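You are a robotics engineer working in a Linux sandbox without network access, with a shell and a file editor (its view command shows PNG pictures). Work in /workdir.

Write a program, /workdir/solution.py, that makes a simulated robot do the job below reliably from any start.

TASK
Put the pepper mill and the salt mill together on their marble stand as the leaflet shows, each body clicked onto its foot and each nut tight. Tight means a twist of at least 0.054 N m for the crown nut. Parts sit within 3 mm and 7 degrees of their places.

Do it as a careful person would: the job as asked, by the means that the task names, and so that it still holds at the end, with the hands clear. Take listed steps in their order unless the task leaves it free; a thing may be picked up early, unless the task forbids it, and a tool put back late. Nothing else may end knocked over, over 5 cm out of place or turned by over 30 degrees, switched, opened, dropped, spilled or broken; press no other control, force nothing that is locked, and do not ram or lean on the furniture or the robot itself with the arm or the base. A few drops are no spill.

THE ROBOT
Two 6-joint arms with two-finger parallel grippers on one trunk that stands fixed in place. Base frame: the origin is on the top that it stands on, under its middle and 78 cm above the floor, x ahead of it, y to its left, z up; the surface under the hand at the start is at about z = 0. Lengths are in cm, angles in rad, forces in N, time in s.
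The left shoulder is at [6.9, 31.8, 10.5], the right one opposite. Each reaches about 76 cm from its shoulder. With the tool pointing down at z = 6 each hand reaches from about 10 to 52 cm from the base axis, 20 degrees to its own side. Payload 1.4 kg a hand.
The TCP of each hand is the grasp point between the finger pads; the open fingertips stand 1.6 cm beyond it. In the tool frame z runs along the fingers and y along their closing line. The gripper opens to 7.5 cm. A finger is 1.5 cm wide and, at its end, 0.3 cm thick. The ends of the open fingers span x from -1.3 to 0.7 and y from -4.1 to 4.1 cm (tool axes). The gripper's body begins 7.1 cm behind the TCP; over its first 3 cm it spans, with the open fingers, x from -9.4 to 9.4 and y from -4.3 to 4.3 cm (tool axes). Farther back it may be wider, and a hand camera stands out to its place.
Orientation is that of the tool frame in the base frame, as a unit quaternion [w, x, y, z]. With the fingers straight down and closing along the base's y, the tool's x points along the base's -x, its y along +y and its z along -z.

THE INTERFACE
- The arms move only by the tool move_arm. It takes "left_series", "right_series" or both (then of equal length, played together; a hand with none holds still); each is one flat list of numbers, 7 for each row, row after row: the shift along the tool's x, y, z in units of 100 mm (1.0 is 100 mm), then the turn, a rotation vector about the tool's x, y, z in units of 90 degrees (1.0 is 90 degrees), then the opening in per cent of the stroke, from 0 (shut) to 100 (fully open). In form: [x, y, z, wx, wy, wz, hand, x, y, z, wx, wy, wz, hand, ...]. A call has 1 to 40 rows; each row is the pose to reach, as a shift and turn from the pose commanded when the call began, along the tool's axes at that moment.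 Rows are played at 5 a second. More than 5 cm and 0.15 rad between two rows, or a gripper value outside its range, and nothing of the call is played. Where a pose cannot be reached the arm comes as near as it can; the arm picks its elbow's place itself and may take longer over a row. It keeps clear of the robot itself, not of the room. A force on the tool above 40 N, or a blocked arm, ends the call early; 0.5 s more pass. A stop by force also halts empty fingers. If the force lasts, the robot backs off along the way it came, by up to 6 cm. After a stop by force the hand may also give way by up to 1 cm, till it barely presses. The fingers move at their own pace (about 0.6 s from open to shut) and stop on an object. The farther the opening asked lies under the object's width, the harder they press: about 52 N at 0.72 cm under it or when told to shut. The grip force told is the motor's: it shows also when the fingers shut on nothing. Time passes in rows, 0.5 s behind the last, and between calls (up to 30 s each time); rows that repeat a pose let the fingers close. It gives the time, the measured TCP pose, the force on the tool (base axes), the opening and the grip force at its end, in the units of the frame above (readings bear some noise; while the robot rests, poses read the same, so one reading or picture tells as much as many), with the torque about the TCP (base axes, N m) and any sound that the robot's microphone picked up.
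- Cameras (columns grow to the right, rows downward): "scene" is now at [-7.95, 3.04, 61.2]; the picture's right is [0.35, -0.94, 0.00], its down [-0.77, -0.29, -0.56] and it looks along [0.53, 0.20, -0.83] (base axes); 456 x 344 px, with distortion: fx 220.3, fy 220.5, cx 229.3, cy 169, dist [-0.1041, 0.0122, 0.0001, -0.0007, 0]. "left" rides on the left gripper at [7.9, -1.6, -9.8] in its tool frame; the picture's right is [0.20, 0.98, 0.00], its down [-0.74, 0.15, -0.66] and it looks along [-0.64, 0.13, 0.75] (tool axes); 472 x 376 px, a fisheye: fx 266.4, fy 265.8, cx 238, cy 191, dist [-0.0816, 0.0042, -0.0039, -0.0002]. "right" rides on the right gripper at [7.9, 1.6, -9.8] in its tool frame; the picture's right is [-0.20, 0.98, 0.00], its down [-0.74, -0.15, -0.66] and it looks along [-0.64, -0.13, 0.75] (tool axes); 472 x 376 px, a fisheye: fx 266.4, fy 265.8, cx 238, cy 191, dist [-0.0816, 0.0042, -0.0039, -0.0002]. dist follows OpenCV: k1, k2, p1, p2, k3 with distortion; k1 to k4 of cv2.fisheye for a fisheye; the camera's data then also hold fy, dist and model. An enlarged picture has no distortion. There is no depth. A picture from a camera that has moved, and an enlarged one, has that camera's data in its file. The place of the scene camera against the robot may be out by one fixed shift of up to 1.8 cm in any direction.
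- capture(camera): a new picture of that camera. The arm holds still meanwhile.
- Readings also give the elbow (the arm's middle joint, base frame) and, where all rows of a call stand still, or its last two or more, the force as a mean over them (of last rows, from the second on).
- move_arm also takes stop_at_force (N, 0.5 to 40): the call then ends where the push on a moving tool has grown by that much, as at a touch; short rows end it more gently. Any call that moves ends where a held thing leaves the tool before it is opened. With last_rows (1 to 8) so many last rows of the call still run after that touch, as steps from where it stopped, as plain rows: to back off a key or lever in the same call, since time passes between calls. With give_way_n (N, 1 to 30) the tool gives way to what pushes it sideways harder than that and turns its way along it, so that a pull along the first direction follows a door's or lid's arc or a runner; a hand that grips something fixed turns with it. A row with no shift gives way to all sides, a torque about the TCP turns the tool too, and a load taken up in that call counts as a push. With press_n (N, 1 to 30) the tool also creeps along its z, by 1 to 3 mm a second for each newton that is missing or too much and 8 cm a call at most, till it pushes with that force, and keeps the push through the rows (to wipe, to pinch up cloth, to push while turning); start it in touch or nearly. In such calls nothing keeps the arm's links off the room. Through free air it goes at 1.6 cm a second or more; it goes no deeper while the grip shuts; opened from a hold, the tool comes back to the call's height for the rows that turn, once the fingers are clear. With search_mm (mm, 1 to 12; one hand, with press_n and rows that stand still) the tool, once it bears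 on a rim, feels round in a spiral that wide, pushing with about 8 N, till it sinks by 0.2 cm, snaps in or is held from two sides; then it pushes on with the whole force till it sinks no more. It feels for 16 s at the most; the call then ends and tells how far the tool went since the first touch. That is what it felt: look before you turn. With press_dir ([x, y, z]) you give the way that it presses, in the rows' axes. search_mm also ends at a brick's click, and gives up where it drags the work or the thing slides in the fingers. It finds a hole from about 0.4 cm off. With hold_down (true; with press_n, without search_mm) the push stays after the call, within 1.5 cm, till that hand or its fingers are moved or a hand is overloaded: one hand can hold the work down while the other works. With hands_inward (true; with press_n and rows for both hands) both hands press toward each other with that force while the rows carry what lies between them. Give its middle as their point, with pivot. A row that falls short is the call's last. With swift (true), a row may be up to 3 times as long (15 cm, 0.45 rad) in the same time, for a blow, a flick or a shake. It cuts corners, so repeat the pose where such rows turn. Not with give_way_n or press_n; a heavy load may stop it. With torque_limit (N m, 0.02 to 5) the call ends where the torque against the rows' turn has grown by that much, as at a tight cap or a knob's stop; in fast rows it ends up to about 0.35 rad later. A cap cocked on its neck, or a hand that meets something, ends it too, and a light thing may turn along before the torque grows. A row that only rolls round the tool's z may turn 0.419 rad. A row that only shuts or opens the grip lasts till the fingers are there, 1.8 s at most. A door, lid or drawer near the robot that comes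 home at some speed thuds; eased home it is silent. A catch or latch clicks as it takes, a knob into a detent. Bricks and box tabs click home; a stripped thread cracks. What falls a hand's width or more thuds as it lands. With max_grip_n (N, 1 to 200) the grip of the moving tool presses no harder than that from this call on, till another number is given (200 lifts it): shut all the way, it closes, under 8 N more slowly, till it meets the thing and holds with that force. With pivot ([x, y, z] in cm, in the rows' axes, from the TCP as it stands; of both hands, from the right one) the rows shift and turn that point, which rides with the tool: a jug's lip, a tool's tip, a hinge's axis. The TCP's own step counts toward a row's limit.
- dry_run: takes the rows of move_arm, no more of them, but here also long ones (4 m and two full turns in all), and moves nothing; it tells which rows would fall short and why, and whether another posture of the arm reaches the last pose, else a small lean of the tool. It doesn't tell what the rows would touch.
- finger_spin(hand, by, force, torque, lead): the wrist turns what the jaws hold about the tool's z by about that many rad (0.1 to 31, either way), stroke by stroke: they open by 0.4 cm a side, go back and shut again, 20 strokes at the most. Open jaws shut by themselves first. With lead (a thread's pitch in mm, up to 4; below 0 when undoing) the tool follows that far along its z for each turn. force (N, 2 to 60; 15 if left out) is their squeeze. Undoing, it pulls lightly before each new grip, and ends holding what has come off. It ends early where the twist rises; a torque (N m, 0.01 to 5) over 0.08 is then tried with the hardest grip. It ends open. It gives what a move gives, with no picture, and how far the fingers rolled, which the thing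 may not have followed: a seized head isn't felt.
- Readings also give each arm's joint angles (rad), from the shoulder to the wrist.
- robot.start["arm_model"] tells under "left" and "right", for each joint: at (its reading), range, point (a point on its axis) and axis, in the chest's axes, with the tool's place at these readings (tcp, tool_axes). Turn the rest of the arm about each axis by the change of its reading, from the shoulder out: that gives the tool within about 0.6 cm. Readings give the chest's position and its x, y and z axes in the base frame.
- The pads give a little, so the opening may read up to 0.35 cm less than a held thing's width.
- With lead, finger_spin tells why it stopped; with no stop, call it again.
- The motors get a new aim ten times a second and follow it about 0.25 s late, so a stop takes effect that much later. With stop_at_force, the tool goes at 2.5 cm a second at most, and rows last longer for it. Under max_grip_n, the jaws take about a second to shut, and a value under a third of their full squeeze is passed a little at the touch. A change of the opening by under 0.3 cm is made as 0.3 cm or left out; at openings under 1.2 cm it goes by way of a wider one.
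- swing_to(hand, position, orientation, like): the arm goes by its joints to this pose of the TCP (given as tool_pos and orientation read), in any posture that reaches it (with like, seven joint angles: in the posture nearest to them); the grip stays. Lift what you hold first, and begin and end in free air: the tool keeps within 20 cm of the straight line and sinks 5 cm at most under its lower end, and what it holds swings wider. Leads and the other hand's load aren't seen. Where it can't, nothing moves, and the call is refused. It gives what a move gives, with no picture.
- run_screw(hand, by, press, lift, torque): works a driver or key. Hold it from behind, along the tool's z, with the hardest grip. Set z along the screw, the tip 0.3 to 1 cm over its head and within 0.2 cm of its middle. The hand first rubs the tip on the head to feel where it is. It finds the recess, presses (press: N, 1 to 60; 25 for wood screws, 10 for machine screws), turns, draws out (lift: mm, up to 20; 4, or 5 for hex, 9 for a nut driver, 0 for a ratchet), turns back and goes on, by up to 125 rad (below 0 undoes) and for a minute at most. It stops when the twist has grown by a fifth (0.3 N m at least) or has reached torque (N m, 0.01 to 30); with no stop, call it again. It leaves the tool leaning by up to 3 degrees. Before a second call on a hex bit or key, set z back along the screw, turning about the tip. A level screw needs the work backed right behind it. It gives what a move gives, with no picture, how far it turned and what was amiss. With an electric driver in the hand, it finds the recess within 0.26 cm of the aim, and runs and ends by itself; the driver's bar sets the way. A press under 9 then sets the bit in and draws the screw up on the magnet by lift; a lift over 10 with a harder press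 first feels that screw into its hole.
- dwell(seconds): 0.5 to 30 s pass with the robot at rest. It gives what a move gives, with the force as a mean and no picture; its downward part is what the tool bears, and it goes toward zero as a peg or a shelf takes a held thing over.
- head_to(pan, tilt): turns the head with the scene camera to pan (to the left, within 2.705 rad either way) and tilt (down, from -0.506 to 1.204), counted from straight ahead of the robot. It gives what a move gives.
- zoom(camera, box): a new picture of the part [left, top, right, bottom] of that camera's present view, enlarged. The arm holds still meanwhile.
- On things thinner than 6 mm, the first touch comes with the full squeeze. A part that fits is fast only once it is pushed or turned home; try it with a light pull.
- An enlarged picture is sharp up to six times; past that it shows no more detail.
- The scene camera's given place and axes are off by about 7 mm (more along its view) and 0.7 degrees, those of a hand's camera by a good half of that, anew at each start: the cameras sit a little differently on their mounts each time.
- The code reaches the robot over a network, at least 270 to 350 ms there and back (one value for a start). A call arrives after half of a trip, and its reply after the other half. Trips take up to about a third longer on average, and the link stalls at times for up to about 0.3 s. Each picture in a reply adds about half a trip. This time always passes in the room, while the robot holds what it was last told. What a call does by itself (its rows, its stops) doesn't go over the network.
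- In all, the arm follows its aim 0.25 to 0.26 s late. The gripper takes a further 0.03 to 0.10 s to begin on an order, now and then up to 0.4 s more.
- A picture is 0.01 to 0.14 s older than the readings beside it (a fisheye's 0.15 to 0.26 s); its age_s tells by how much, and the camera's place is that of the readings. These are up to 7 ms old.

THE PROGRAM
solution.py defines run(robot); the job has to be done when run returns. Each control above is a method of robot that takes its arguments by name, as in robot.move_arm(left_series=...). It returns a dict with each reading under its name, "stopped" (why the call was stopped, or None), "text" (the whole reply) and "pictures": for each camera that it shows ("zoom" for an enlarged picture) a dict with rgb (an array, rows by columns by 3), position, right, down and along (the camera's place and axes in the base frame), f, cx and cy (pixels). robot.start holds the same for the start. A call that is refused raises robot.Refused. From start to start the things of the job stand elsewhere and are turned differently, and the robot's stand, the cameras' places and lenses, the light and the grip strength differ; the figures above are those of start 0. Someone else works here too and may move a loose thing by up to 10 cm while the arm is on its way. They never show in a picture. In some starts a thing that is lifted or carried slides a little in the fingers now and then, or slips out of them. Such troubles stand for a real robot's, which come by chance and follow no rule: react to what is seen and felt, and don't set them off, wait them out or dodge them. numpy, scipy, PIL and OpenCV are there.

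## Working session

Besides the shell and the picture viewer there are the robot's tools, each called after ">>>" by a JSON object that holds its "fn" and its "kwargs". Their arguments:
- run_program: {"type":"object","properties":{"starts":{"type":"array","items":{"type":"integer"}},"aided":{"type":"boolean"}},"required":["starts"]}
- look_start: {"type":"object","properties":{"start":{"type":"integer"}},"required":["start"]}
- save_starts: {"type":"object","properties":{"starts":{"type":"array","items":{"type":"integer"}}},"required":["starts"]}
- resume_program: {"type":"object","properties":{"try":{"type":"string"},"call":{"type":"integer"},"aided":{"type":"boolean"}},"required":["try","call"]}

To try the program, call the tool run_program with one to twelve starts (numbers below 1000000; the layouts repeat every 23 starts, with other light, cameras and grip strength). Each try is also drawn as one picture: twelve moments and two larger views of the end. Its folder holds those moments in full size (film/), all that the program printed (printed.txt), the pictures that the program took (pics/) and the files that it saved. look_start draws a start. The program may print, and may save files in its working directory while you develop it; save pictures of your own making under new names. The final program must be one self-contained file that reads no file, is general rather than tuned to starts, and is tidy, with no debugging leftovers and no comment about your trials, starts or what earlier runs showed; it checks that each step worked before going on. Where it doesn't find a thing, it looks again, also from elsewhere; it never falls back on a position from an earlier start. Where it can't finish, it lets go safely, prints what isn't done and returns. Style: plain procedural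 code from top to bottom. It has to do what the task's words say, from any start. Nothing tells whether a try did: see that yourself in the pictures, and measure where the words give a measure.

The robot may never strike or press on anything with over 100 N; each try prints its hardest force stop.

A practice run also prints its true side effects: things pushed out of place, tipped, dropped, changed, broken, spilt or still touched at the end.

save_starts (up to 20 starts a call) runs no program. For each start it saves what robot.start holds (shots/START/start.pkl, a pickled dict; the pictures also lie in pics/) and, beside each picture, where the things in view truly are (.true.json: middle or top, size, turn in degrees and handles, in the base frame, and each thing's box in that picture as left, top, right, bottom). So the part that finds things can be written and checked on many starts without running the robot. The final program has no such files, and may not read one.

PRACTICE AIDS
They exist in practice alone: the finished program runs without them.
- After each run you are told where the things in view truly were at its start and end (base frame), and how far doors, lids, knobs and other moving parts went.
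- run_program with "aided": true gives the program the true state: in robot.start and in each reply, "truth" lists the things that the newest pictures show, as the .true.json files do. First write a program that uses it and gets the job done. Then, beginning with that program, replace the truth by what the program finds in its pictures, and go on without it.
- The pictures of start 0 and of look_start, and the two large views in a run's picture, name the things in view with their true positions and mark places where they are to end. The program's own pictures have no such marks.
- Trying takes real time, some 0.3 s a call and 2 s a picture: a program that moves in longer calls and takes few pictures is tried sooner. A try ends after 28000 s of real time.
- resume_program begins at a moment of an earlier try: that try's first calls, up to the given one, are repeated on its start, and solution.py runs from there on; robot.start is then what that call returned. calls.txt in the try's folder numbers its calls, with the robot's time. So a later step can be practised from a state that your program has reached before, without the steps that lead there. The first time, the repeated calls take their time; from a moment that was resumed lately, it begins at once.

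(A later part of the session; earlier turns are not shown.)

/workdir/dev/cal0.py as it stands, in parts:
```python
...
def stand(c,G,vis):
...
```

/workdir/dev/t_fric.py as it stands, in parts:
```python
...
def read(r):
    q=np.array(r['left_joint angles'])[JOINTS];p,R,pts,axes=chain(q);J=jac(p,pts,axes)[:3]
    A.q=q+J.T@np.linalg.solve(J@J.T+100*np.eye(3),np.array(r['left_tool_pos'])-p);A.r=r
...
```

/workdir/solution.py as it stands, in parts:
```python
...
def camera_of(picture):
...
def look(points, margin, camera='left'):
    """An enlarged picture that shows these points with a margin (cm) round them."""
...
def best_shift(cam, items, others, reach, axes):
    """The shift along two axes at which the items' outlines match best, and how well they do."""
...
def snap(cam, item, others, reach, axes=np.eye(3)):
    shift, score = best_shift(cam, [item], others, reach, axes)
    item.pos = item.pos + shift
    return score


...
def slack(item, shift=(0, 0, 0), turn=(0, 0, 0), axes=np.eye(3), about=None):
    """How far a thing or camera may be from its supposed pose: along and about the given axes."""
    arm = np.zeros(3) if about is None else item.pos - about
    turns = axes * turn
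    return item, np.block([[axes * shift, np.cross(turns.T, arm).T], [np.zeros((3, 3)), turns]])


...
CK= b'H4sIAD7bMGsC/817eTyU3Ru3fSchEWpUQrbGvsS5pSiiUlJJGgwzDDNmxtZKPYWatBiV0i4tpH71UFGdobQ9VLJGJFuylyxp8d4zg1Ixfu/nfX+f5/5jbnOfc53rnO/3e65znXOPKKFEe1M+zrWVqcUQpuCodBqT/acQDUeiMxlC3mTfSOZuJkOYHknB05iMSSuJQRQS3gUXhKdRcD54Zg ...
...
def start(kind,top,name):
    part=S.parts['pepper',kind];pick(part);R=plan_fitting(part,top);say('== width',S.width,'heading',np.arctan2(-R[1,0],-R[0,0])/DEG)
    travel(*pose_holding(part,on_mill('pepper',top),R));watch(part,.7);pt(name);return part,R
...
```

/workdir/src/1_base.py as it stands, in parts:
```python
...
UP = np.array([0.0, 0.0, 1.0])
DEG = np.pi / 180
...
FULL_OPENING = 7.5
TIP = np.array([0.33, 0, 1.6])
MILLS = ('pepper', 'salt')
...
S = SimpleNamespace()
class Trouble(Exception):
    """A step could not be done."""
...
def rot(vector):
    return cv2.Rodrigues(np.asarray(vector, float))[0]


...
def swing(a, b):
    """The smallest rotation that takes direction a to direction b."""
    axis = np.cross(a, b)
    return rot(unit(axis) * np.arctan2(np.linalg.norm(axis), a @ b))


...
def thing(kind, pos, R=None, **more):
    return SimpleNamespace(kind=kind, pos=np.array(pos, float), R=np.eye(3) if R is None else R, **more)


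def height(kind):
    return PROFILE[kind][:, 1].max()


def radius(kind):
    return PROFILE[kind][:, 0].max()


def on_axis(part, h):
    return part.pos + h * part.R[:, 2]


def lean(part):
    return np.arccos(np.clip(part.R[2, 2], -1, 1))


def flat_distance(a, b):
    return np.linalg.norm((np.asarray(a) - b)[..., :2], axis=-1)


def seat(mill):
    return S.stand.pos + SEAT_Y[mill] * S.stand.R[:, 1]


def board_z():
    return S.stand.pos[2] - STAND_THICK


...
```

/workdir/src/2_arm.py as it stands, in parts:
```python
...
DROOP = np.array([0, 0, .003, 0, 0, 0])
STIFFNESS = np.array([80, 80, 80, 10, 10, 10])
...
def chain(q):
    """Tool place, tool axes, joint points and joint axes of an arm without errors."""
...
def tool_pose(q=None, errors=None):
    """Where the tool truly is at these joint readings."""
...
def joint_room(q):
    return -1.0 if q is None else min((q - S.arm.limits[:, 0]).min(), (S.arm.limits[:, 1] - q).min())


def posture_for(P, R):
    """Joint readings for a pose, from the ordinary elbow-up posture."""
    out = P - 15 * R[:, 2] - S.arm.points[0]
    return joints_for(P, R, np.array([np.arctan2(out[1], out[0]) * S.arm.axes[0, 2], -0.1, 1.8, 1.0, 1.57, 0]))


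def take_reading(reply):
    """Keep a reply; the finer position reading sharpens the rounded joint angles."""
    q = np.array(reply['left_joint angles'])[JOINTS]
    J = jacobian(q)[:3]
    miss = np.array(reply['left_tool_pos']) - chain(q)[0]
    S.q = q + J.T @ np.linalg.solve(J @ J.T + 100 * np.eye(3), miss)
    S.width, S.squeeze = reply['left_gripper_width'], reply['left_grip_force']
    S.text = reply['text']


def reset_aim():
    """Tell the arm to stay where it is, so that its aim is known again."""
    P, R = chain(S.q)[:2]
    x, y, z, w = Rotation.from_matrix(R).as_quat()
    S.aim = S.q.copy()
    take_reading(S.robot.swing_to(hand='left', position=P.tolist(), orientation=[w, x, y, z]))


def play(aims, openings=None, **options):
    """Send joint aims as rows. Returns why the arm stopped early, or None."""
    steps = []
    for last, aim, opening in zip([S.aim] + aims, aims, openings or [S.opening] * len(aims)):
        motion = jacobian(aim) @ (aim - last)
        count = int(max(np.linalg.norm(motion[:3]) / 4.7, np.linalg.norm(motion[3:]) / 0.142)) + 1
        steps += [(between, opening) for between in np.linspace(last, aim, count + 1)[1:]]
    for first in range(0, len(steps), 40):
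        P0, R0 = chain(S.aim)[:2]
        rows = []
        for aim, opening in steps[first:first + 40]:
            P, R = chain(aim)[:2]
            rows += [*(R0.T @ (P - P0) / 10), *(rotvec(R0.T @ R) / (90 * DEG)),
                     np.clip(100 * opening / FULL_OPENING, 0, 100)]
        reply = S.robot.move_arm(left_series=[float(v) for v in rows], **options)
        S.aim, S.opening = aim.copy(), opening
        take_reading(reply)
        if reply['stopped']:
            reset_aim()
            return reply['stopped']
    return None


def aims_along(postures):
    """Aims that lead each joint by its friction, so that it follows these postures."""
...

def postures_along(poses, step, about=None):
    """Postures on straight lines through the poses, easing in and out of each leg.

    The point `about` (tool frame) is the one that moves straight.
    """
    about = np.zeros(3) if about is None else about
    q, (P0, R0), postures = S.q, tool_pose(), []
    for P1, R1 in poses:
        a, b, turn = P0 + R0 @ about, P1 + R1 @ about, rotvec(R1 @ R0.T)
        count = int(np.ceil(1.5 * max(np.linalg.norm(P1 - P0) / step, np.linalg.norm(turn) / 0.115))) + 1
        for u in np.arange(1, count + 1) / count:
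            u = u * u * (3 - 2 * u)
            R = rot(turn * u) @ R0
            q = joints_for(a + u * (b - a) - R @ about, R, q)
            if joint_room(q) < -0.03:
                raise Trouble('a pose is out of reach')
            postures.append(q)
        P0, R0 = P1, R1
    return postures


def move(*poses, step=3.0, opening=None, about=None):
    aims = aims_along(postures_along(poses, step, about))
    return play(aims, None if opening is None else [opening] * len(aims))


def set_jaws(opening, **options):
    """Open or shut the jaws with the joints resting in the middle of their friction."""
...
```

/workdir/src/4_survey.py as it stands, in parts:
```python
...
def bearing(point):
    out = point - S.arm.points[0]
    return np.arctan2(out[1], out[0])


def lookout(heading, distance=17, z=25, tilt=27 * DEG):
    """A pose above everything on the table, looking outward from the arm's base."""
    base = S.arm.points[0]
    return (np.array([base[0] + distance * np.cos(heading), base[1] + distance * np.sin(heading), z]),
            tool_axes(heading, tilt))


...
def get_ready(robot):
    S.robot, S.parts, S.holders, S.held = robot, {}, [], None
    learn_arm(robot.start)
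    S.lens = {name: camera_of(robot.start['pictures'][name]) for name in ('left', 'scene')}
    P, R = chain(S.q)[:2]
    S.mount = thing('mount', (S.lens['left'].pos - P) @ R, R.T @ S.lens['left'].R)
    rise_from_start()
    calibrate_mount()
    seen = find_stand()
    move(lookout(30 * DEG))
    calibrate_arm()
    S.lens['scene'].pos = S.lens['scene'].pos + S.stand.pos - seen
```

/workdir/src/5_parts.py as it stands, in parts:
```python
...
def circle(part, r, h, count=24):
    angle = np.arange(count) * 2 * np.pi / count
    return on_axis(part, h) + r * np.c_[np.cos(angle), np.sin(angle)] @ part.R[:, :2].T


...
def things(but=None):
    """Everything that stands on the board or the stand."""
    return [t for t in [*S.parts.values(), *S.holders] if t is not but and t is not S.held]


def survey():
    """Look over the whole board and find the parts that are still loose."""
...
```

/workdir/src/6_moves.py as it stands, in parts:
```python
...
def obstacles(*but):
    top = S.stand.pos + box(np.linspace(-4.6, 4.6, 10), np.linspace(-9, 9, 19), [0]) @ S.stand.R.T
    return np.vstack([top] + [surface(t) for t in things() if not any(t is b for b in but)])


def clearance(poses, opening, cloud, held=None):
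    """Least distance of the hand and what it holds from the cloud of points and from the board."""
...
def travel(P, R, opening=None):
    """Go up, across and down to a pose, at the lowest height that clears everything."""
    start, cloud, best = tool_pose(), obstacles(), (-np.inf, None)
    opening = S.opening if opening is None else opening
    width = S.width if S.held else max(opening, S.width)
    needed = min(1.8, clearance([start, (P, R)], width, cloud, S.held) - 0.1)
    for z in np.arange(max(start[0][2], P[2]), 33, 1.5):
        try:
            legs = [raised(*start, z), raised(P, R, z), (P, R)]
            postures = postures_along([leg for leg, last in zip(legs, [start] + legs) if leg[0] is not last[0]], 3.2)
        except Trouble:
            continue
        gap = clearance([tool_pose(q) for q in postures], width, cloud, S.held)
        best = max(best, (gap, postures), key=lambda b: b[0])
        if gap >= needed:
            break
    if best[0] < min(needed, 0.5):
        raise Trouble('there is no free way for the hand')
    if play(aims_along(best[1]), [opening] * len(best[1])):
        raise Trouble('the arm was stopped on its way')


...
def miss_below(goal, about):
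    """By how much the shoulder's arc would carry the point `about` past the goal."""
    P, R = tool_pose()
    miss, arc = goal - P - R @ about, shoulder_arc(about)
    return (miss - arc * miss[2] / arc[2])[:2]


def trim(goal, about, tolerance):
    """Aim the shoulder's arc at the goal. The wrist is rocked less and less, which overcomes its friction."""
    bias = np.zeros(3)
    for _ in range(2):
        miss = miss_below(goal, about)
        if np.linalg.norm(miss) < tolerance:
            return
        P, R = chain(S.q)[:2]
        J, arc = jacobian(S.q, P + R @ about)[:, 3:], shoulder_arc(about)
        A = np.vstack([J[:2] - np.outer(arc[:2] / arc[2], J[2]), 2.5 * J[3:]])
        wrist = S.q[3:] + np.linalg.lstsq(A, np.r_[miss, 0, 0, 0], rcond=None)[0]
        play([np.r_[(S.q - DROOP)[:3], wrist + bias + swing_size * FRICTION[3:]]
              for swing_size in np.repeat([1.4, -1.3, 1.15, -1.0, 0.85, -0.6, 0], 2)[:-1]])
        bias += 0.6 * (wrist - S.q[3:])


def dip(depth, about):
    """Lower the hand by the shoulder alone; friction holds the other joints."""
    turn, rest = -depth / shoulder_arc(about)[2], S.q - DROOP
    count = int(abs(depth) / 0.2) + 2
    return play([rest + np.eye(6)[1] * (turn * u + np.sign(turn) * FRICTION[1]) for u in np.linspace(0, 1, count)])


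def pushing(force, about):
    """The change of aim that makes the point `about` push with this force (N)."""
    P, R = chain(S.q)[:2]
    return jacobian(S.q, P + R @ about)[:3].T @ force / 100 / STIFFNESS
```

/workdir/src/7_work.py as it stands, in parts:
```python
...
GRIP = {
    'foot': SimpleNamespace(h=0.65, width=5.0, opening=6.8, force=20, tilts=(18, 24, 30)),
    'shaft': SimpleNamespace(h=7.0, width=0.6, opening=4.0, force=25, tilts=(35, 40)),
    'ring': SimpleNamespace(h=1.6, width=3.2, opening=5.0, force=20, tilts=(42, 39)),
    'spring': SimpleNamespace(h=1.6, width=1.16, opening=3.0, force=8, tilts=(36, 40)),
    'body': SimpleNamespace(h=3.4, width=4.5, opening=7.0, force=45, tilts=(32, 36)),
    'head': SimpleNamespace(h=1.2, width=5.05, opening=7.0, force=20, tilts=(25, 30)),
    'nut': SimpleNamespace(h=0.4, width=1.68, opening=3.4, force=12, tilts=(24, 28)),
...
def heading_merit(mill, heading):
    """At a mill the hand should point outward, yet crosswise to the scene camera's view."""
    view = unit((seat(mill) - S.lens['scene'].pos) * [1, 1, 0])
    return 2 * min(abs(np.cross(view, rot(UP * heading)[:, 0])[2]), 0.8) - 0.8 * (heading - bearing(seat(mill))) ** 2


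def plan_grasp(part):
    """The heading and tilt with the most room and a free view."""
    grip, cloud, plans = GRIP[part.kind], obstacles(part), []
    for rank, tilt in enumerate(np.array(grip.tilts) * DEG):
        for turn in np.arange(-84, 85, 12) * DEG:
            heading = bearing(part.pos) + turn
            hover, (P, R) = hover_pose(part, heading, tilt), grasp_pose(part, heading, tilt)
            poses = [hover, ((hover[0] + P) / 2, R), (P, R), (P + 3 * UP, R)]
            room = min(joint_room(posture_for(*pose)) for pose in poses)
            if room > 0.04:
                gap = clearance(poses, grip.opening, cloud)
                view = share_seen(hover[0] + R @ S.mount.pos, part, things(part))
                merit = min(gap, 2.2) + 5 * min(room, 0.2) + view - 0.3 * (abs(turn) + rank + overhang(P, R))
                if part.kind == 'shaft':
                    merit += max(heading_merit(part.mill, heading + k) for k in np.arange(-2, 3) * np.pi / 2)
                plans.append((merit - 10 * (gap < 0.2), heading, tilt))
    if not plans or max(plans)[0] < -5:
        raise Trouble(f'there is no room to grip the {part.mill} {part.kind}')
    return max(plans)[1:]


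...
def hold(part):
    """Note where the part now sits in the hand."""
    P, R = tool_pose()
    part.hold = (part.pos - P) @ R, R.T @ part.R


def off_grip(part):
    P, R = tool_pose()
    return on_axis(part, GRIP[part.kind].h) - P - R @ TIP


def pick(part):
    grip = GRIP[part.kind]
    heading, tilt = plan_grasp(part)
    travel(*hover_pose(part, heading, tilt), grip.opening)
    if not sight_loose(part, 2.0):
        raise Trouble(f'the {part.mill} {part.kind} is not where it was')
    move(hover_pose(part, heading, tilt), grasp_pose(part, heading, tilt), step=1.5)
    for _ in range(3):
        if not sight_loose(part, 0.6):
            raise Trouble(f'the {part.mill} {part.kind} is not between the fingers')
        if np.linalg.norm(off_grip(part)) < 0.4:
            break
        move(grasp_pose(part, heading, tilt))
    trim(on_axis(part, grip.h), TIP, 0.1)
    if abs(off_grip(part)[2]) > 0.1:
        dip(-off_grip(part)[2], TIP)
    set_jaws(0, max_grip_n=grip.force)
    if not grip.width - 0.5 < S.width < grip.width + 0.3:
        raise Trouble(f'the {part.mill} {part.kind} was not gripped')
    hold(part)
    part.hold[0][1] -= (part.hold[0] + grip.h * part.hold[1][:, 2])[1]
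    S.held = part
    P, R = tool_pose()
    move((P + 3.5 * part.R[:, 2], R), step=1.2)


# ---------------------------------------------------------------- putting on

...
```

View /workdir/dev/a.png

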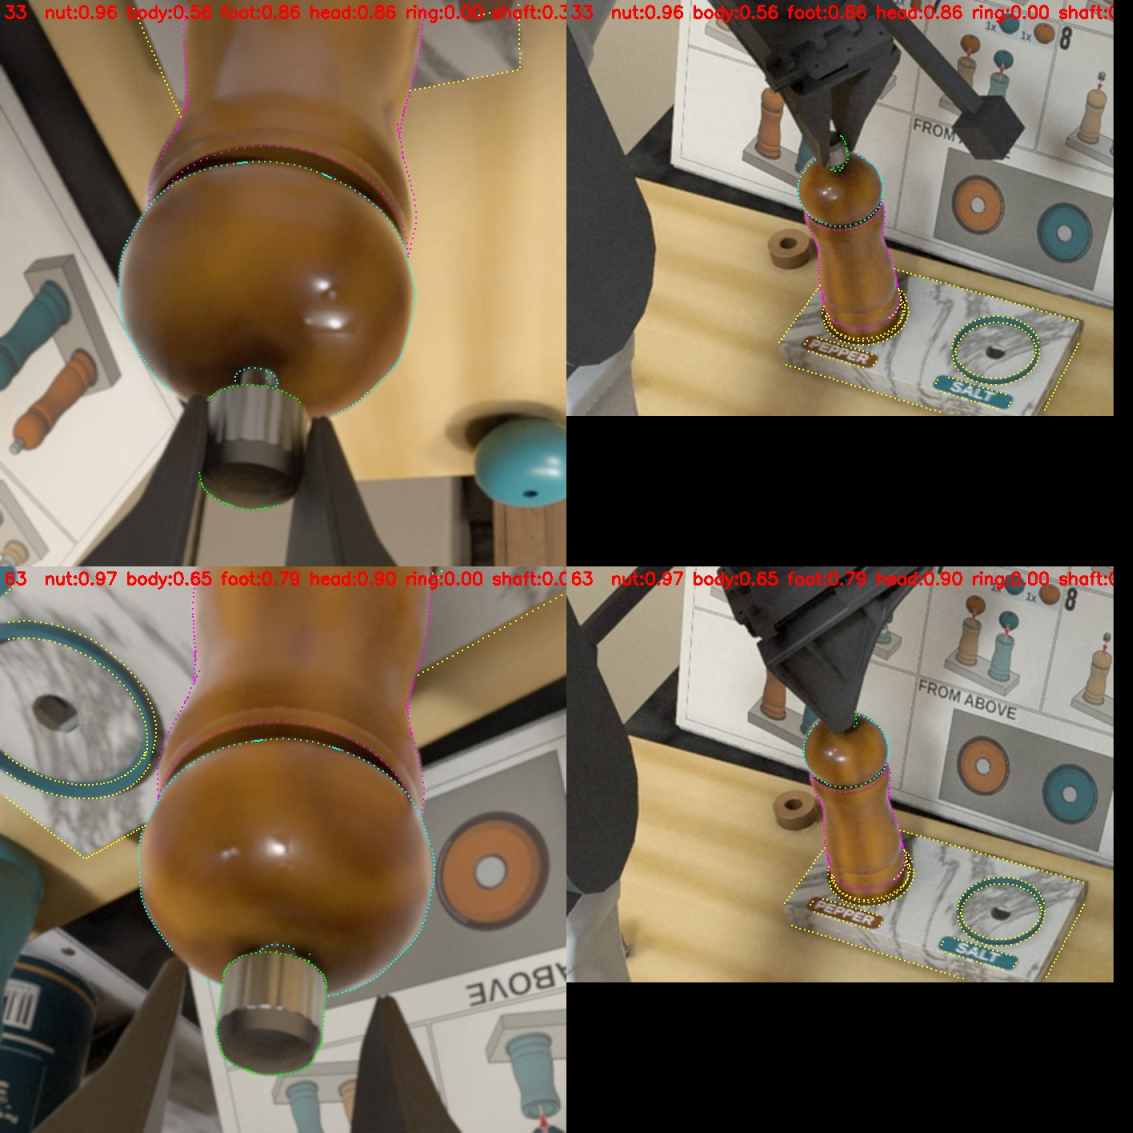

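```bash
cd /workdir
cat dev/prof.py; python3 - <<'E'
import pickle
for r in ('011','012','013','014','015','016','017','018','019'):
    try: V=pickle.load(open(f'/workdir/runs/{r}_start0/views.pkl','rb'))
    except Exception as e: print(r,e); continue
    print(r,[(n,len(c),it[0][0].kind) for n,c,it in V])
E
```

```text
from v1 import *;from grid import grid
PROF=dict(
 nut=[(0,0),(.84,0),(.84,1.05),(.7,1.35),(.38,1.52),(0,1.6)],
 spring=[(.42,0),(.6,0),(.6,2.8),(.42,2.8)],
 ring=[(1.2,0),(1.6,0),(1.6,2.5),(1.5,2.6),(1.2,2.6)],
 foot=[(.65,0),(2.5,0),(2.5,1.2),(2.02,1.2),(2.02,1.75),(1.9,1.9),(1.68,1.9),(1.68,.4),(.65,.4)],
 head=[(.38,0),(1.55,0),(1.55,.45),(2.0,.5),(2.4,1.0),(2.55,1.6),(2.4,2.2),(1.95,2.8),(1.2,3.15),(.38,3.3)],
 body=[(2.05,0),(2.5,0),(2.5,1.0),(2.38,1.15),(2.5,1.6),(2.45,2.6),(2.2,4.0),(2.0,5.3),(2.05,6.3),(2.25,7.4),(2.25,7.9),(2.1,8.2),(1.65,8.2),(1.65,1)],
 shaft=[(0,0),(.35,0),(.35,1.1),(1.1,1.1),(1.1,1.4),(.62,3.1),(.35,3.1),(.35,12.6),(.29,12.6),(.29,13.9),(.2,14),(0,14)],
 holder=[(1.15,0),(1.45,0),(1.45,1.25),(1.15,1.3)])
TH=dict(n1=('nut',23.3,53.7),n2=('nut',23.3,48.2),s1=('spring',28.5,53.7),s2=('spring',28.5,48.2),r1=('ring',26,59.7),r2=('ring',26.5,24.7),f1=('foot',35,51.2),f2=('foot',26.5,15.7),h1=('head',43.5,59.4),h2=('head',35,59.4),b1=('body',43.5,51.2),b2=('body',43.5,15),x1=('shaft',44.5,43.8),x2=('shaft',35.7,15),o1=('holder',44.5,43.8),o2=('holder',35.7,15))
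L=pickle.load(open('/workdir/runs/008_start3/log.pkl','rb'))
cams=[prep(cam_of(r['pictures']['zoom'])) for t,r in L]
for c,(t,r) in zip(cams,L): c['read']=r['read']
USE=[(0,'n1'),(3,'n2'),(1,'s1'),(4,'s2'),(2,'r1'),(12,'r2'),(5,'f1'),(7,'f1'),(11,'f2'),(4,'h1'),(4,'h2'),(5,'h1'),(6,'h2'),(8,'h1'),(8,'b1'),(15,'b2'),(9,'x1'),(10,'x1'),(13,'x2'),(14,'x2'),(10,'o1'),(13,'o2')]
def place(n): k,x,y=TH[n];return np.array([x,y,3.65 if k=='shaft' else 3.6])
cache={}
def view(key,c,n,prof,vis):
    P,T,M,cnt=lathe_edges(prof,place(n),UP,c['pos'],step=0.08,counts=None if vis else cache[key])
    if vis:
        cache[key]=cnt;i=np.nonzero(M)[0];h=lathe_hides(prof,place(n),UP,P[i],c['pos'])
        for m in TH:
            if m!=n: h|=lathe_hides(PROF[TH[m][0]],place(m),UP,P[i],c['pos'])
        h|=P[i,2]<3.59
        M[i[h]]=False
    return c,P,T,M
def about(c,n,x):
    Q=Ro.from_rotvec(x[3:]).as_matrix();o=place(n)+[0,0,PROF[TH[n][0]][-1][1]*.5]
    return dict(c,pos=o+Q@(c['pos']-o)+x[:3],R=Q@c['R'])
if __name__=='__main__':
  ims=[];out={}
  for kind in PROF:
    use=[(i,n) for i,n in USE if TH[n][0]==kind];cs=[];p0=np.array(PROF[kind],float)
    for i,n in use:
        c=cams[i];d,s=shift_search(*view(0,c,n,p0,True),90);c=moved(c,np.r_[0,0,0,c['R']@np.array([d[1],-d[0],0])/c['f']])
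        x,q,_=fit(lambda x,v:[view(0,about(c,n,x),n,p0,v)],np.zeros(6),[.5,.5,.5,.04,.04,.04],[12,10,8,6,5,4]);cs.append(about(c,n,x))
    sg=np.full(p0.shape,.06);sg[(p0[:,0]==p0[:,0].max())|(p0[:,0]==0),0]=.005;sg[(p0[:,1]==0)|(p0[:,1]==p0[:,1].max()),1]=.005;m=p0.size
    x,q,cov=fit(lambda x,v:[view(k,about(c,n,x[m+6*k:m+6*k+6]),n,x[:m].reshape(-1,2),v) for k,(c,(i,n)) in enumerate(zip(cs,use))],np.r_[p0.ravel(),np.zeros(6*len(cs))],np.r_[sg.ravel(),[.3,.3,.3,.02,.02,.02]*len(cs)],[8,6,5,4,3,3])
    p=x[:m].reshape(-1,2);print(kind,round(q,2),[tuple(v) for v in np.round(p,2).tolist()])
    for k,(c,(i,n)) in enumerate(zip(cs,use)):
        c,P,T,M=view(0,about(c,n,x[m+6*k:m+6*k+6]),n,p,True);im=overlay(c,P,M);uv=project(c,P[M]);lo=np.maximum(uv.min(0)*2-20,0).astype(int);hi=(uv.max(0)*2+20).astype(int);im=im[lo[1]:hi[1],lo[0]:hi[0]];s=400/max(im.shape[:2]);ims.append(cv2.resize(im,None,fx=s,fy=s,interpolation=cv2.INTER_AREA))
  grid([ims[k] for k in (0,1,3,4,5,6,7,8,9,10,12,13,14,15,16,17,18,19,20,21)],5,sc=0.9)
011 [Errno 2] No such file or directory: '/workdir/runs/011_start0/views.pkl'
012 [Errno 2] No such file or directory: '/workdir/runs/012_start0/views.pkl'
013 [Errno 2] No such file or directory: '/workdir/runs/013_start0/views.pkl'
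014 [(2, 1, 'shaft'), (4, 1, 'shaft')]
015 [(2, 1, 'shaft'), (4, 1, 'shaft'), (6, 1, 'shaft'), (13, 2, 'shaft'), (16, 2, 'shaft'), (21, 2, 'shaft'), (27, 2, 'shaft'), (33, 2, 'shaft'), (39, 2, 'shaft'), (42, 2, 'shaft'), (46, 2, 'shaft'), (48, 1, 'ring'), (50, 1, 'ring'), (58, 2, 'ring'), (61, 2, 'ring'), (64, 2, 'ring'), (67, 2, 'ring'), (73, 2, 'ring'), (79, 2, 'ring'), (82, 2, 'ring'), (86, 2, 'ring'), (88, 1, 'spring'), (90, 1, 'spring'), (92, 1, 'spring'), (98, 2, 'spring'), (101, 2, 'spring'), (107, 2, 'spring'), (111, 2, 'spring'), (114, 2, 'spring'), (117, 2, 'spring'), (121, 2, 'spring')]
016 [(2, 1, 'body'), (4, 1, 'body'), (11, 2, 'body'), (14, 2, 'body'), (19, 2, 'body'), (25, 2, 'body'), (31, 2, 'body'), (34, 2, 'body'), (37, 2, 'body'), (40, 2, 'body'), (43, 2, 'body'), (46, 2, 'body'), (49, 2, 'body'), (52, 2, 'body'), (55, 2, 'body'), (64, 2, 'body')]
017 [(2, 1, 'body'), (4, 1, 'body'), (6, 1, 'body'), (14, 2, 'body'), (17, 2, 'body'), (20, 2, 'body'), (23, 2, 'body'), (26, 2, 'body'), (30, 2, 'body'), (33, 2, 'body'), (42, 2, 'body'), (46, 2, 'body'), (48, 1, 'head'), (50, 1, 'head'), (52, 1, 'head'), (54, 1, 'head'), (59, 2, 'head'), (62, 2, 'head'), (65, 2, 'head'), (68, 2, 'head'), (71, 2, 'head'), (74, 2, 'head'), (78, 2, 'head')]
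018 [(2, 1, 'nut'), (4, 1, 'nut'), (10, 2, 'nut'), (13, 2, 'nut'), (17, 2, 'nut'), (20, 2, 'nut'), (23, 2, 'nut'), (26, 2, 'nut'), (29, 2, 'nut'), (32, 2, 'nut'), (35, 2, 'nut'), (38, 2, 'nut')]
019 [(2, 1, 'nut'), (4, 1, 'nut'), (10, 2, 'nut'), (13, 2, 'nut'), (16, 2, 'nut'), (20, 2, 'nut'), (24, 2, 'nut'), (27, 2, 'nut'), (30, 2, 'nut'), (33, 2, 'nut'), (36, 2, 'nut'), (39, 2, 'nut'), (45, 2, 'nut'), (51, 2, 'nut'), (57, 2, 'nut'), (63, 2, 'nut')]
```

View /workdir/runs/011_start0/pics/123_zoom.png

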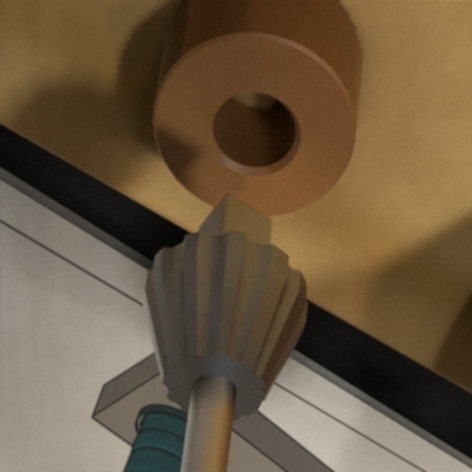

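```bash
cd /workdir; python3 - <<'E'
import re
s=open('src/7_work.py').read()
head=s[:s.index('# ---------------------------------------------------------------- putting on')]
head=head.replace("'head': SimpleNamespace(h=1.2,","'head': SimpleNamespace(h=0.8,")
head=head.replace("""    trim(on_axis(part, grip.h), TIP, 0.1)
""","""    if np.linalg.norm(miss_below(on_axis(part, grip.h), TIP)) > 0.12:
        trim(on_axis(part, grip.h), TIP, 0.1)
""")
head=head.replace("""    S.held = part
    P, R = tool_pose()
""","""    S.held = part
    P, R = part.home = tool_pose()
""")
open('src/7_pick.py','w').write(head)
import os;os.remove('src/7_work.py')

s=open('src/6_moves.py').read()
s=s.replace("""        miss = miss_below(goal, about)
        if np.linalg.norm(miss) < tolerance:
            return
        P, R = chain(S.q)[:2]
""","""        miss = miss_below(goal, about)
        P, R = chain(S.q)[:2]
""").replace("""        bias += 0.6 * (wrist - S.q[3:])
""","""        if np.linalg.norm(miss_below(goal, about)) < tolerance:
            return
        bias += 0.6 * (wrist - S.q[3:])
""")
s=s.replace("""    if play(aims_along(best[1]), [opening] * len(best[1])):
        raise Trouble('the arm was stopped on its way')
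""","""    play(aims_along(best[1]), [opening] * len(best[1]))
""").replace("    return play([rest + np.eye(6)[1]","    play([rest + np.eye(6)[1]")
open('src/6_moves.py','w').write(s+'\n\n')

s=open('src/2_arm.py').read()
s=s.replace('''"""Send joint aims as rows. Returns why the arm stopped early, or None."""''','''"""Send joint aims as rows. Returns what the robot told meanwhile."""''')
s=s.replace("""    steps = []
    for last""","""    steps, told = [], ''
    for last""")
s=s.replace("""        if reply['stopped']:
            reset_aim()
            return reply['stopped']
    return None
""","""        told += reply['text']
        if reply['stopped']:
            reset_aim()
            raise Trouble(f"the arm was stopped: {reply['stopped']}")
        if S.held and not gripped(S.held):
            raise Trouble(f'{name(S.held)} has slipped out of the fingers')
    return told
""").replace("    S.text = reply['text']\n","")
s=s.replace("    return play(aims, None if opening","    play(aims, None if opening")
open('src/2_arm.py','w').write(s)

s=open('src/1_base.py').read()
s=s.replace('''def height(kind):''','''def name(part):
    return f'the {part.mill} {part.kind}'


def height(kind):''')
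open('src/1_base.py','w').write(s)
s=open('src/4_survey.py').read()
s=s.replace("{name: camera_of(robot.start['pictures'][name]) for name in ('left', 'scene')}","{camera: camera_of(robot.start['pictures'][camera]) for camera in ('left', 'scene')}")
open('src/4_survey.py','w').write(s)
s=open('src/5_parts.py').read()
open('src/5_parts.py','w').write(s.rstrip()+'\n\n\n')
s=open('src/7_pick.py').read()
s=s.replace("the {part.mill} {part.kind}","{name(part)}")
s=s.replace('''def off_grip(part):''','''def gripped(part):
    return 0.6 * GRIP[part.kind].width < S.width < GRIP[part.kind].width + 0.6


def off_grip(part):''').replace("    if not grip.width - 0.5 < S.width < grip.width + 0.3:","    if not gripped(part):")
open('src/7_pick.py','w').write(s)
E
cat > src/8_fit.py <<'E'
# ---------------------------------------------------------------- putting on

# Levels are heights of a part's lower end over the stand's top.
LEVEL = {'foot': 0, 'shaft': -0.8, 'ring': 0.4, 'spring': 1.9, 'body': 1.3, 'head': 8.9, 'nut': 12.2}
ROD_TOP = LEVEL['shaft'] + height('shaft')
THREAD_START, PITCH = 12.8, 0.14
# Narrow places on a part's way down: their level, how far it goes in, and how well it must be aimed.
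GATES = {
    'foot': [(0.4, 0.4, 0.1)],
    'shaft': [(0.0, 0.8, 0.08)],
    'ring': [(1.9, 0.6, 0.09)],
    'spring': [(ROD_TOP, 0.6, 0.09)],
    'body': [(1.9, 0.4, 0.12)],
    'head': [(ROD_TOP, 0.6, 0.09), (9.5, 0.6, 0.18)],
    'nut': [(ROD_TOP, ROD_TOP - THREAD_START, 0.08)],
}
# Where to feel for a gate, as (ahead, left) of where it is seen.
FEELS = [(0, 0), (0, 0), (-.13, 0), (.13, 0), (0, .12), (0, -.12), (-.26, 0), (.26, 0)]


def carried(part):
    """Update the held part's pose from the hand's."""
    P, R = tool_pose()
    part.pos, part.R = P + R @ part.hold[0], R @ part.hold[1]


def pose_holding(part, pos, R):
    """The tool pose nearest to R that has the held part upright with its lower end at pos."""
    R = swing(R @ part.hold[1][:, 2], UP) @ R
    return pos - R @ part.hold[0], R


def heading_of(R):
    return np.arctan2(-R[1, 0], -R[0, 0])


def stack(mill):
    return [part for (owner, _), part in S.parts.items() if owner == mill and part.fitted]


def level_of(part):
    return part.pos[2] - S.stand.pos[2]


def on_mill(mill, level):
    return seat(mill) + level * UP


def suppose_at(part, level):
    part.pos, part.R = on_mill(part.mill, level), np.eye(3)


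def arrival_level(part):
    return (ROD_TOP if S.parts[part.mill, 'shaft'].fitted else 1.2) + 1.7


def room_at(part, poses):
    """Room to the joints' limits and to everything but the part's own mill."""
    room = min(joint_room(posture_for(*pose)) for pose in poses)
    return room, clearance(poses, GRIP[part.kind].opening, obstacles(part, *stack(part.mill)))


def plan_fitting(part):
    """Tool axes for putting a part on its mill. A shaft's square peg is kept square to the stand."""
    R, plans = tool_pose()[1], []
    turns = bearing(seat(part.mill)) - heading_of(R) + np.arange(-60, 61, 10) * DEG
    if part.kind == 'shaft':
        peg = S.stand.R.T @ R @ part.hold[1][:, 0]
        turns = np.arange(-2, 3) * np.pi / 2 - np.arctan2(peg[1], peg[0])
    for turn in turns:
        poses = [pose_holding(part, on_mill(part.mill, level), rot(UP * turn) @ R)
                 for level in np.linspace(arrival_level(part), LEVEL[part.kind] + 0.5, 4)]
        room, gap = room_at(part, poses)
        if room > 0.02 and gap > 0.2:
            merit = min(gap, 2) + 10 * min(room, 0.12) + heading_merit(part.mill, heading_of(poses[0][1]))
            plans.append((merit, poses[0][1]))
    if not plans:
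        raise Trouble(f'the {part.mill} mill is out of reach')
    return max(plans, key=lambda plan: plan[0])[1]


def watch(part, reach):
    """Measure a part against its mill in both cameras."""
    if part is S.held:
        carried(part)
    fixed = [t for t in stack(part.mill) if t is not part]
    for t in fixed:
        suppose_at(t, LEVEL[t.kind])
    if S.parts[part.mill, 'body'].fitted:
        fixed = [t for t in fixed if t.kind not in ('ring', 'spring')]
    below = thing('rim', on_mill(part.mill, 0 if level_of(part) < 6 else min(level_of(part) - 2.5, 8.5)))
    points = np.vstack([circle(part, radius(part.kind), h) for h in (0, min(height(part.kind), 9))]
                       + [circle(below, 2.9, 0)])
    cams = [look(points, 0.3 + reach), look(np.vstack([points, seat(part.mill)]), 1 + reach, 'scene')]
    others = fixed + [part] + [t for t in things(part) if flat_distance(t.pos, seat(part.mill)) > 1]
    for cam in cams:
        cam.pos -= best_shift(cam, fixed + [S.stand], others, reach + 0.2, cam.R)[0]
    snap(cams[0], part, others, reach + 0.2, cams[0].R)
    slacks = [slack(part, [.3] * 3, [.03, .08, .03], tool_pose()[1], on_axis(part, GRIP[part.kind].h)),
              *[slack(cam, [.2] * 3) for cam in cams],
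              *[slack(t, [.05, .05, .02], np.array([.012, .012, 0]) * (t.kind == 'shaft')) for t in fixed]]
    refine(cams, [part] + fixed + [S.stand], slacks, others, (14, 9, 6, 4, 2.5))
    if part.support < 0.4:
        raise Trouble(f'{name(part)} is not seen where it should be')
    hold(part)


def gate_point(part, level):
    shaft = S.parts[part.mill, 'shaft']
    return on_axis(shaft, height('shaft')) if level == ROD_TOP else on_mill(part.mill, level)


def line_up(part, R, level, offset, tolerance):
    """Bring the held part to just over a gate, aimed at it."""
    for _ in range(5):
        goal = gate_point(part, level) + offset
        miss = np.linalg.norm(miss_below(goal, part.hold[0]))
        if miss > 0.5 or not 0.2 < level_of(part) - level < 1.2 or lean(part) > 3 * DEG:
            move(pose_holding(part, goal + 0.8 * UP, R), step=1.5)
        elif miss < tolerance:
            return
        trim(goal, part.hold[0], 0.7 * tolerance)
        watch(part, 0.3)


def free_turn(part, R, most):
    """How far, up to `most`, the hand can turn about the mill with the part."""
    for turn in most * np.linspace(1, 0, 10):
        room, gap = room_at(part, [pose_holding(part, part.pos, rot(UP * turn * u) @ R) for u in (0.5, 1)])
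        if room > 0.05 and gap > 0.7:
            break
    return turn


def twirl(part, R, most):
    """Turn the held part to and fro under a light push, so that it finds its way in."""
    turns = [free_turn(part, R, most), free_turn(part, R, -most), 0]
    poses = [pose_holding(part, part.pos, rot(UP * turn) @ R) for turn in turns]
    postures = postures_along(poses, 1.0, part.hold[0])
    push = pushing(-4 * UP, part.hold[0])
    play([aim + push for aim in aims_along(postures)])


def pass_gate(part, R, level, depth, tolerance):
    """Feed the held part through a narrow place; where it catches, lift it and feel round."""
    if level_of(part) > level + 2.5:
        move(pose_holding(part, on_mill(part.mill, level + 1.5), R), step=1.2)
        watch(part, 0.4)
    for attempt, feel in enumerate(FEELS):
        line_up(part, R, level, rot(UP * heading_of(R))[:, :2] @ feel, tolerance)
        for push in range(3):
            if push < 2:
                dip(level_of(part) - level + depth + 0.15 + 0.3 * push, part.hold[0])
            else:
                twirl(part, R, (20 + 25 * (attempt > 0) * (part.kind == 'shaft')) * DEG)
            watch(part, 0.3)
            if level_of(part) < level - 0.55 * depth and flat_distance(part.pos, gate_point(part, level)) < 0.45:
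                return
        dip(level_of(part) - level - 0.7, part.hold[0])
        watch(part, 0.3)
    raise Trouble(f'{name(part)} does not go in')


def click_home(body):
    """Push the body down, harder and harder, until its catch snaps."""
    rest = S.q - DROOP
    for force in range(10, 39, 4):
        told = play([rest + pushing(-force * UP, body.hold[0])] * 3)
        if 'snap' in told or 'click' in told:
            body.clicked = True
            break
    play([rest] * 2)


def screw_down(nut, R):
    """Turn the nut down stroke by stroke until it is tight and the fingers slide on it."""
    grip, about = GRIP['nut'], nut.hold[0].copy()
    R = pose_holding(nut, nut.pos, rot(UP * (bearing(nut.pos) - heading_of(R))) @ R)[1]
    first, last = free_turn(nut, R, 57 * DEG), free_turn(nut, R, -57 * DEG)
    centre, levels = nut.pos.copy(), []

    def sweep(turn, drop, opening):
        axes = rot(UP * turn) @ R
        aims = aims_along(postures_along([(centre - drop * UP - axes @ about, axes)], 1.0, about, 0.18))
        play([S.aim] + aims, [opening] * (len(aims) + 1))

    sweep(last, 0.2, 0)
    S.held = None
    for stroke in range(30):
        sweep(first, 0, grip.opening)
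        sweep(last, 0.1, 0)
        if not gripped(nut):
            raise Trouble(f'{name(nut)} is not between the fingers')
        twist = (S.aim - S.q)[5] * STIFFNESS[5]
        centre[2] = max(centre[2] - PITCH * (first - last) / (2 * np.pi), S.stand.pos[2] + LEVEL['nut'])
        say('stroke', stroke, round(twist, 3), S.width, DEV.last['left_wrist_torque'], DEV.last['left_wrist_force'])
        if stroke % 3 == 2:
            watch(nut, 0.3)
            levels.append(level_of(nut))
            if len(levels) > 2 and levels[-3] - levels[-1] < 0.06 and levels[-1] < LEVEL['nut'] + 0.3:
                return
    raise Trouble(f'{name(nut)} does not come tight')


def let_go(part):
    S.held = None
    set_jaws(min(GRIP[part.kind].width + 1.4, FULL_OPENING))
    P, R = tool_pose()
    move((P - 3.5 * R[:, 2], R), step=1.5)


def put_on(part):
    R = plan_fitting(part)
    travel(*pose_holding(part, on_mill(part.mill, arrival_level(part)), R))
    watch(part, 0.8)
    for gate in GATES[part.kind]:
        pass_gate(part, R, *gate)
    if part.kind == 'spring':
        move(pose_holding(part, on_mill(part.mill, LEVEL['spring'] + 1.3), R), step=1.2)
    elif part.kind == 'body':
        click_home(part)
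    elif part.kind == 'nut':
        screw_down(part, R)
    let_go(part)
    suppose_at(part, LEVEL[part.kind])
    watch(part, 0.4)
    if abs(level_of(part) - LEVEL[part.kind]) > 0.3 or lean(part) > 5 * DEG:
        raise Trouble(f'{name(part)} does not sit in its place')
    if part.kind == 'body' and not getattr(part, 'clicked', False):
        raise Trouble(f'{name(part)} has not clicked')
    suppose_at(part, LEVEL[part.kind])
    part.fitted = True


# ---------------------------------------------------------------- the job

def withdraw():
    travel(*lookout(bearing(tool_pose()[0])))


def set_back(part):
    """Take the held part off its mill and stand it where it came from."""
    carried(part)
    if flat_distance(part.pos, seat(part.mill)) < 2:
        move(pose_holding(part, on_mill(part.mill, arrival_level(part)), tool_pose()[1]), step=1.2)
    P, R = part.home
    travel(P + 3.5 * UP, R)
    move((P, R), step=0.7)
    carried(part)
    let_go(part)


def tidy_up():
    """Get the hand empty and clear of everything."""
    if S.held and gripped(S.held):
        set_back(S.held)
    elif S.opening == 0:
        S.held = None
        set_jaws(min(S.width + 1.4, FULL_OPENING))
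    withdraw()


def install(mill, kind):
    for attempt in range(4):
        try:
            if attempt or len(S.parts) < len(MILLS) * len(LEVEL):
                survey()
            if (mill, kind) not in S.parts:
                raise Trouble(f'the {mill} {kind} was not found')
            pick(S.parts[mill, kind])
            return put_on(S.parts[mill, kind])
        except Trouble as trouble:
            print(f'{trouble}; trying again')
            tidy_up()
    raise Trouble(f'the {mill} {kind} could not be fitted')


def run(robot):
    steps = [(mill, kind) for kind in LEVEL for mill in MILLS]
    try:
        get_ready(robot)
        while steps:
            install(*steps[0])
            steps.pop(0)
        withdraw()
        print('Both mills are assembled.')
    except (Trouble, robot.Refused) as trouble:
        print(f'Stopped: {trouble}. Not done:', ', '.join(' '.join(step) for step in steps))
E
python3 - <<'E'
s=open('/workdir/src/2_arm.py').read()
s=s.replace("def postures_along(poses, step, about=None):","def postures_along(poses, step, about=None, turn_step=0.115):").replace("np.linalg.norm(turn) / 0.115","np.linalg.norm(turn) / turn_step")
open('/workdir/src/2_arm.py','w').write(s)
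E
cat > dev/hooks.py <<'E'


# ---- dev hooks
import pickle, time, gzip, base64, copy, traceback
np.set_printoptions(precision=2,suppress=True,linewidth=200)
DEV=SimpleNamespace(log=[],n=0,base=0,shots=0,t0=time.time(),last={},off=False,views=[],truth=[],known={},quiet=False,f=open('trace.txt','w'))
def say(*a): print(f"[{DEV.n+DEV.base} {DEV.last.get('time_s',0):.0f}s]",*a,flush=True,file=DEV.f)
_print=print
def print(*a,**k):
    if 'file' not in k: say('PRINT',*a)
    _print(*a,**k)
class Tap:
    def __init__(s,r): s.r=r; s.start=r.start; s.Refused=r.Refused; DEV.log.append(('start',{},dict(r.start))); DEV.last=r.start
    def __getattr__(s,n):
        def f(**k):
            try: r=getattr(s.r,n)(**k)
            except s.Refused as e:
                say('REFUSED',n,e); DEV.n+=1; DEV.log.append((n,k,str(e))); raise
            DEV.n+=1
            q=dict(r);q['pictures']={c:dict(p,rgb=cv2.imencode('.jpg',p['rgb'],[1,95])[1]) for c,p in r.get('pictures',{}).items()}
            DEV.log.append((n,k,q))
            if 'time_s' in r: DEV.last=r
            if 'truth' in r and n=='zoom':
                if DEV.truth and DEV.tt==DEV.n-1: DEV.truth=r['truth']+[t for t in DEV.truth if not any(t['name']==u['name'] and t['centre']==u['centre'] for u in r['truth'])]
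                else: DEV.truth=r['truth']
                DEV.tt=DEV.n
            if r.get('stopped'): say('STOPPED',n,r['stopped'])
            for l in r['text'].split('\n'):
                if not l.startswith(('time_s','left','right','chest','head pan')) and 'times; it has' not in l and 'stops so far' not in l: say('   TEXT',l[:300])
            return r
        return f
def dump():
    if not DEV.off: pickle.dump(DEV.log,open('log.pkl','wb'));pickle.dump(DEV.views,open('views.pkl','wb'))
def slim(c):
    d={k:copy.copy(v) for k,v in vars(c).items() if k not in('image','fields','rgb')};d['jpg']=cv2.imencode('.jpg',c.rgb,[1,95])[1];return SimpleNamespace(**d)
_refine=refine
def refine(cams,items,slacks,others=(),widths=(10,7,5,4,3,2.5)):
    r=_refine(cams,items,slacks,others,widths)
    for c in cams:
        if not hasattr(c,'jpg'): c.jpg=cv2.imencode('.jpg',c.rgb,[1,95])[1]
    DEV.views.append((DEV.n+DEV.base,[SimpleNamespace(**{k:v if k=='jpg' else copy.copy(v) for k,v in vars(c).items() if k not in('image','fields','rgb')}) for c in cams],copy.deepcopy((items,list(others))),DEV.truth,S.held is not None))
    return r
def checkpoint(tag):
    d={k:v for k,v in vars(S).items() if k!='robot'}
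    for l in d['lens'].values(): l.rgb=l.image=None
    pickle.dump(d,open(f'ck_{DEV.n+DEV.base:04d}_{tag}.pkl','wb'))
def restore(robot,b):
    vars(S).update(pickle.loads(gzip.decompress(base64.b64decode(b)))); S.robot=robot
def true_of(part):
    c=on_axis(part,height(part.kind)/2);ts=[t for t in DEV.truth if part.kind in t['name']]
    if not ts: return ''
    t=min(ts,key=lambda t:np.linalg.norm(c-t['centre']))
    return f"| T {t['centre']} y{t['yaw']:.0f} t{t['tilt']} L{t['foot_top_z'][0]-5.6:.1f}"
def wrap(n,after,before=None):
    f=globals()[n]
    def g(*a,**k):
        b=before(*a,**k) if before else None;r=None
        try:
            r=f(*a,**k);return r
        finally: after(b,r,*a,**k)
    globals()[n]=g
def _w0(part,reach):
    if part is S.held: carried(part)
    return part.pos.copy()
wrap('sight_loose',lambda p0,r,part,reach:say('sight',part.kind,'d',part.pos-p0,'z',round(part.pos[2]-board_z(),2),'s',round(part.support,2),'off',off_grip(part),true_of(part)),lambda part,reach:part.pos.copy())
wrap('watch',lambda p0,r,part,reach:say('watch',part.kind,'d',part.pos-p0,'L',round(level_of(part),2),'off',(part.pos-seat(part.mill))[:2],'lean',(part.R[:2,2]/DEG).round(1),'tip',(gate_point(part,ROD_TOP)-seat(part.mill))[:2] if level_of(part)>8 else '','s',round(getattr(part,'support',0),2),true_of(part)),_w0)
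wrap('trim',lambda a,r,goal,about,tolerance:say('trim',a[0],'->',miss_below(goal,about),DEV.n-a[1]),lambda goal,about,tolerance:(miss_below(goal,about),DEV.n))
wrap('dip',lambda z,r,depth,about:say('dip',round(depth,2),round(z-tool_pose()[0][2],2)),lambda *a:tool_pose()[0][2])
wrap('twirl',lambda z,r,*a:say('twirl',round(z-tool_pose()[0][2],2)),lambda *a:tool_pose()[0][2])
wrap('pick',lambda z,r,part:say('== picked',name(part),S.width,'heading',round(heading_of(tool_pose()[1])/DEG)))
wrap('plan_fitting',lambda z,R,part:say('fit heading',None if R is None else round(heading_of(R)/DEG)))
wrap('survey',lambda z,r:say('survey',len(S.parts),' '.join(f'{m[0]}{k}{(p.pos[:2]-S.stand.pos[:2]).round(1)}' for (m,k),p in S.parts.items() if not p.fitted)))
wrap('get_ready',lambda z,r,robot:say('ready',getattr(S,'stand',None) and S.stand.pos,len(getattr(S,'sights',[]))))
wrap('install',lambda z,r,m,k:None,lambda m,k:(say('#### install',m,k),checkpoint(m[0]+k)))
E
cat > dev/t_all.py <<'E'
_run=run
def run(robot):
    try:
        if 'CK' in globals():
            tap=Tap(robot);restore(tap,CK)
            globals()['get_ready']=lambda r:None
            _i=install
            globals()['install']=lambda m,k:None if (m,k) in S.parts and S.parts[m,k].fitted else _i(m,k)
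            _run(tap)
        else: _run(Tap(robot))
    except Exception: say(traceback.format_exc());raise
    finally: say('real',round(time.time()-DEV.t0),'cpu',round(time.process_time()));dump()
E
dev/mk.sh t_all; python3 -m pyflakes solution.py 2>&1 | head
```

```text
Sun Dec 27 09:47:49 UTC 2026
python3.13: No module named pyflakes
```

```bash
cd /workdir; cat > dev/lint.py <<'E'
import sys,dis,builtins,types,ast
src=open(sys.argv[1]).read();code=compile(src,'s','exec')
defined={i.argval for i in dis.get_instructions(code) if i.opname in('STORE_NAME','STORE_GLOBAL')}|set(dir(builtins))
used=set()
def walk(c):
    for i in dis.get_instructions(c):
        if i.opname in('LOAD_GLOBAL','LOAD_NAME'):
            used.add(i.argval)
            if i.argval not in defined and not i.argval.startswith('__'): print('undefined',i.argval,c.co_name)
    for k in c.co_consts:
        if isinstance(k,types.CodeType): walk(k)
walk(code)
print('unused',sorted(defined-used-set(dir(builtins))))
for n,l in enumerate(src.split('\n'),1):
    if len(l)>120 and '# ---- dev hooks' not in src: print('long',n,len(l))
E
python3 dev/lint.py solution.py
```

```text
undefined CK run
unused ['slim']
```

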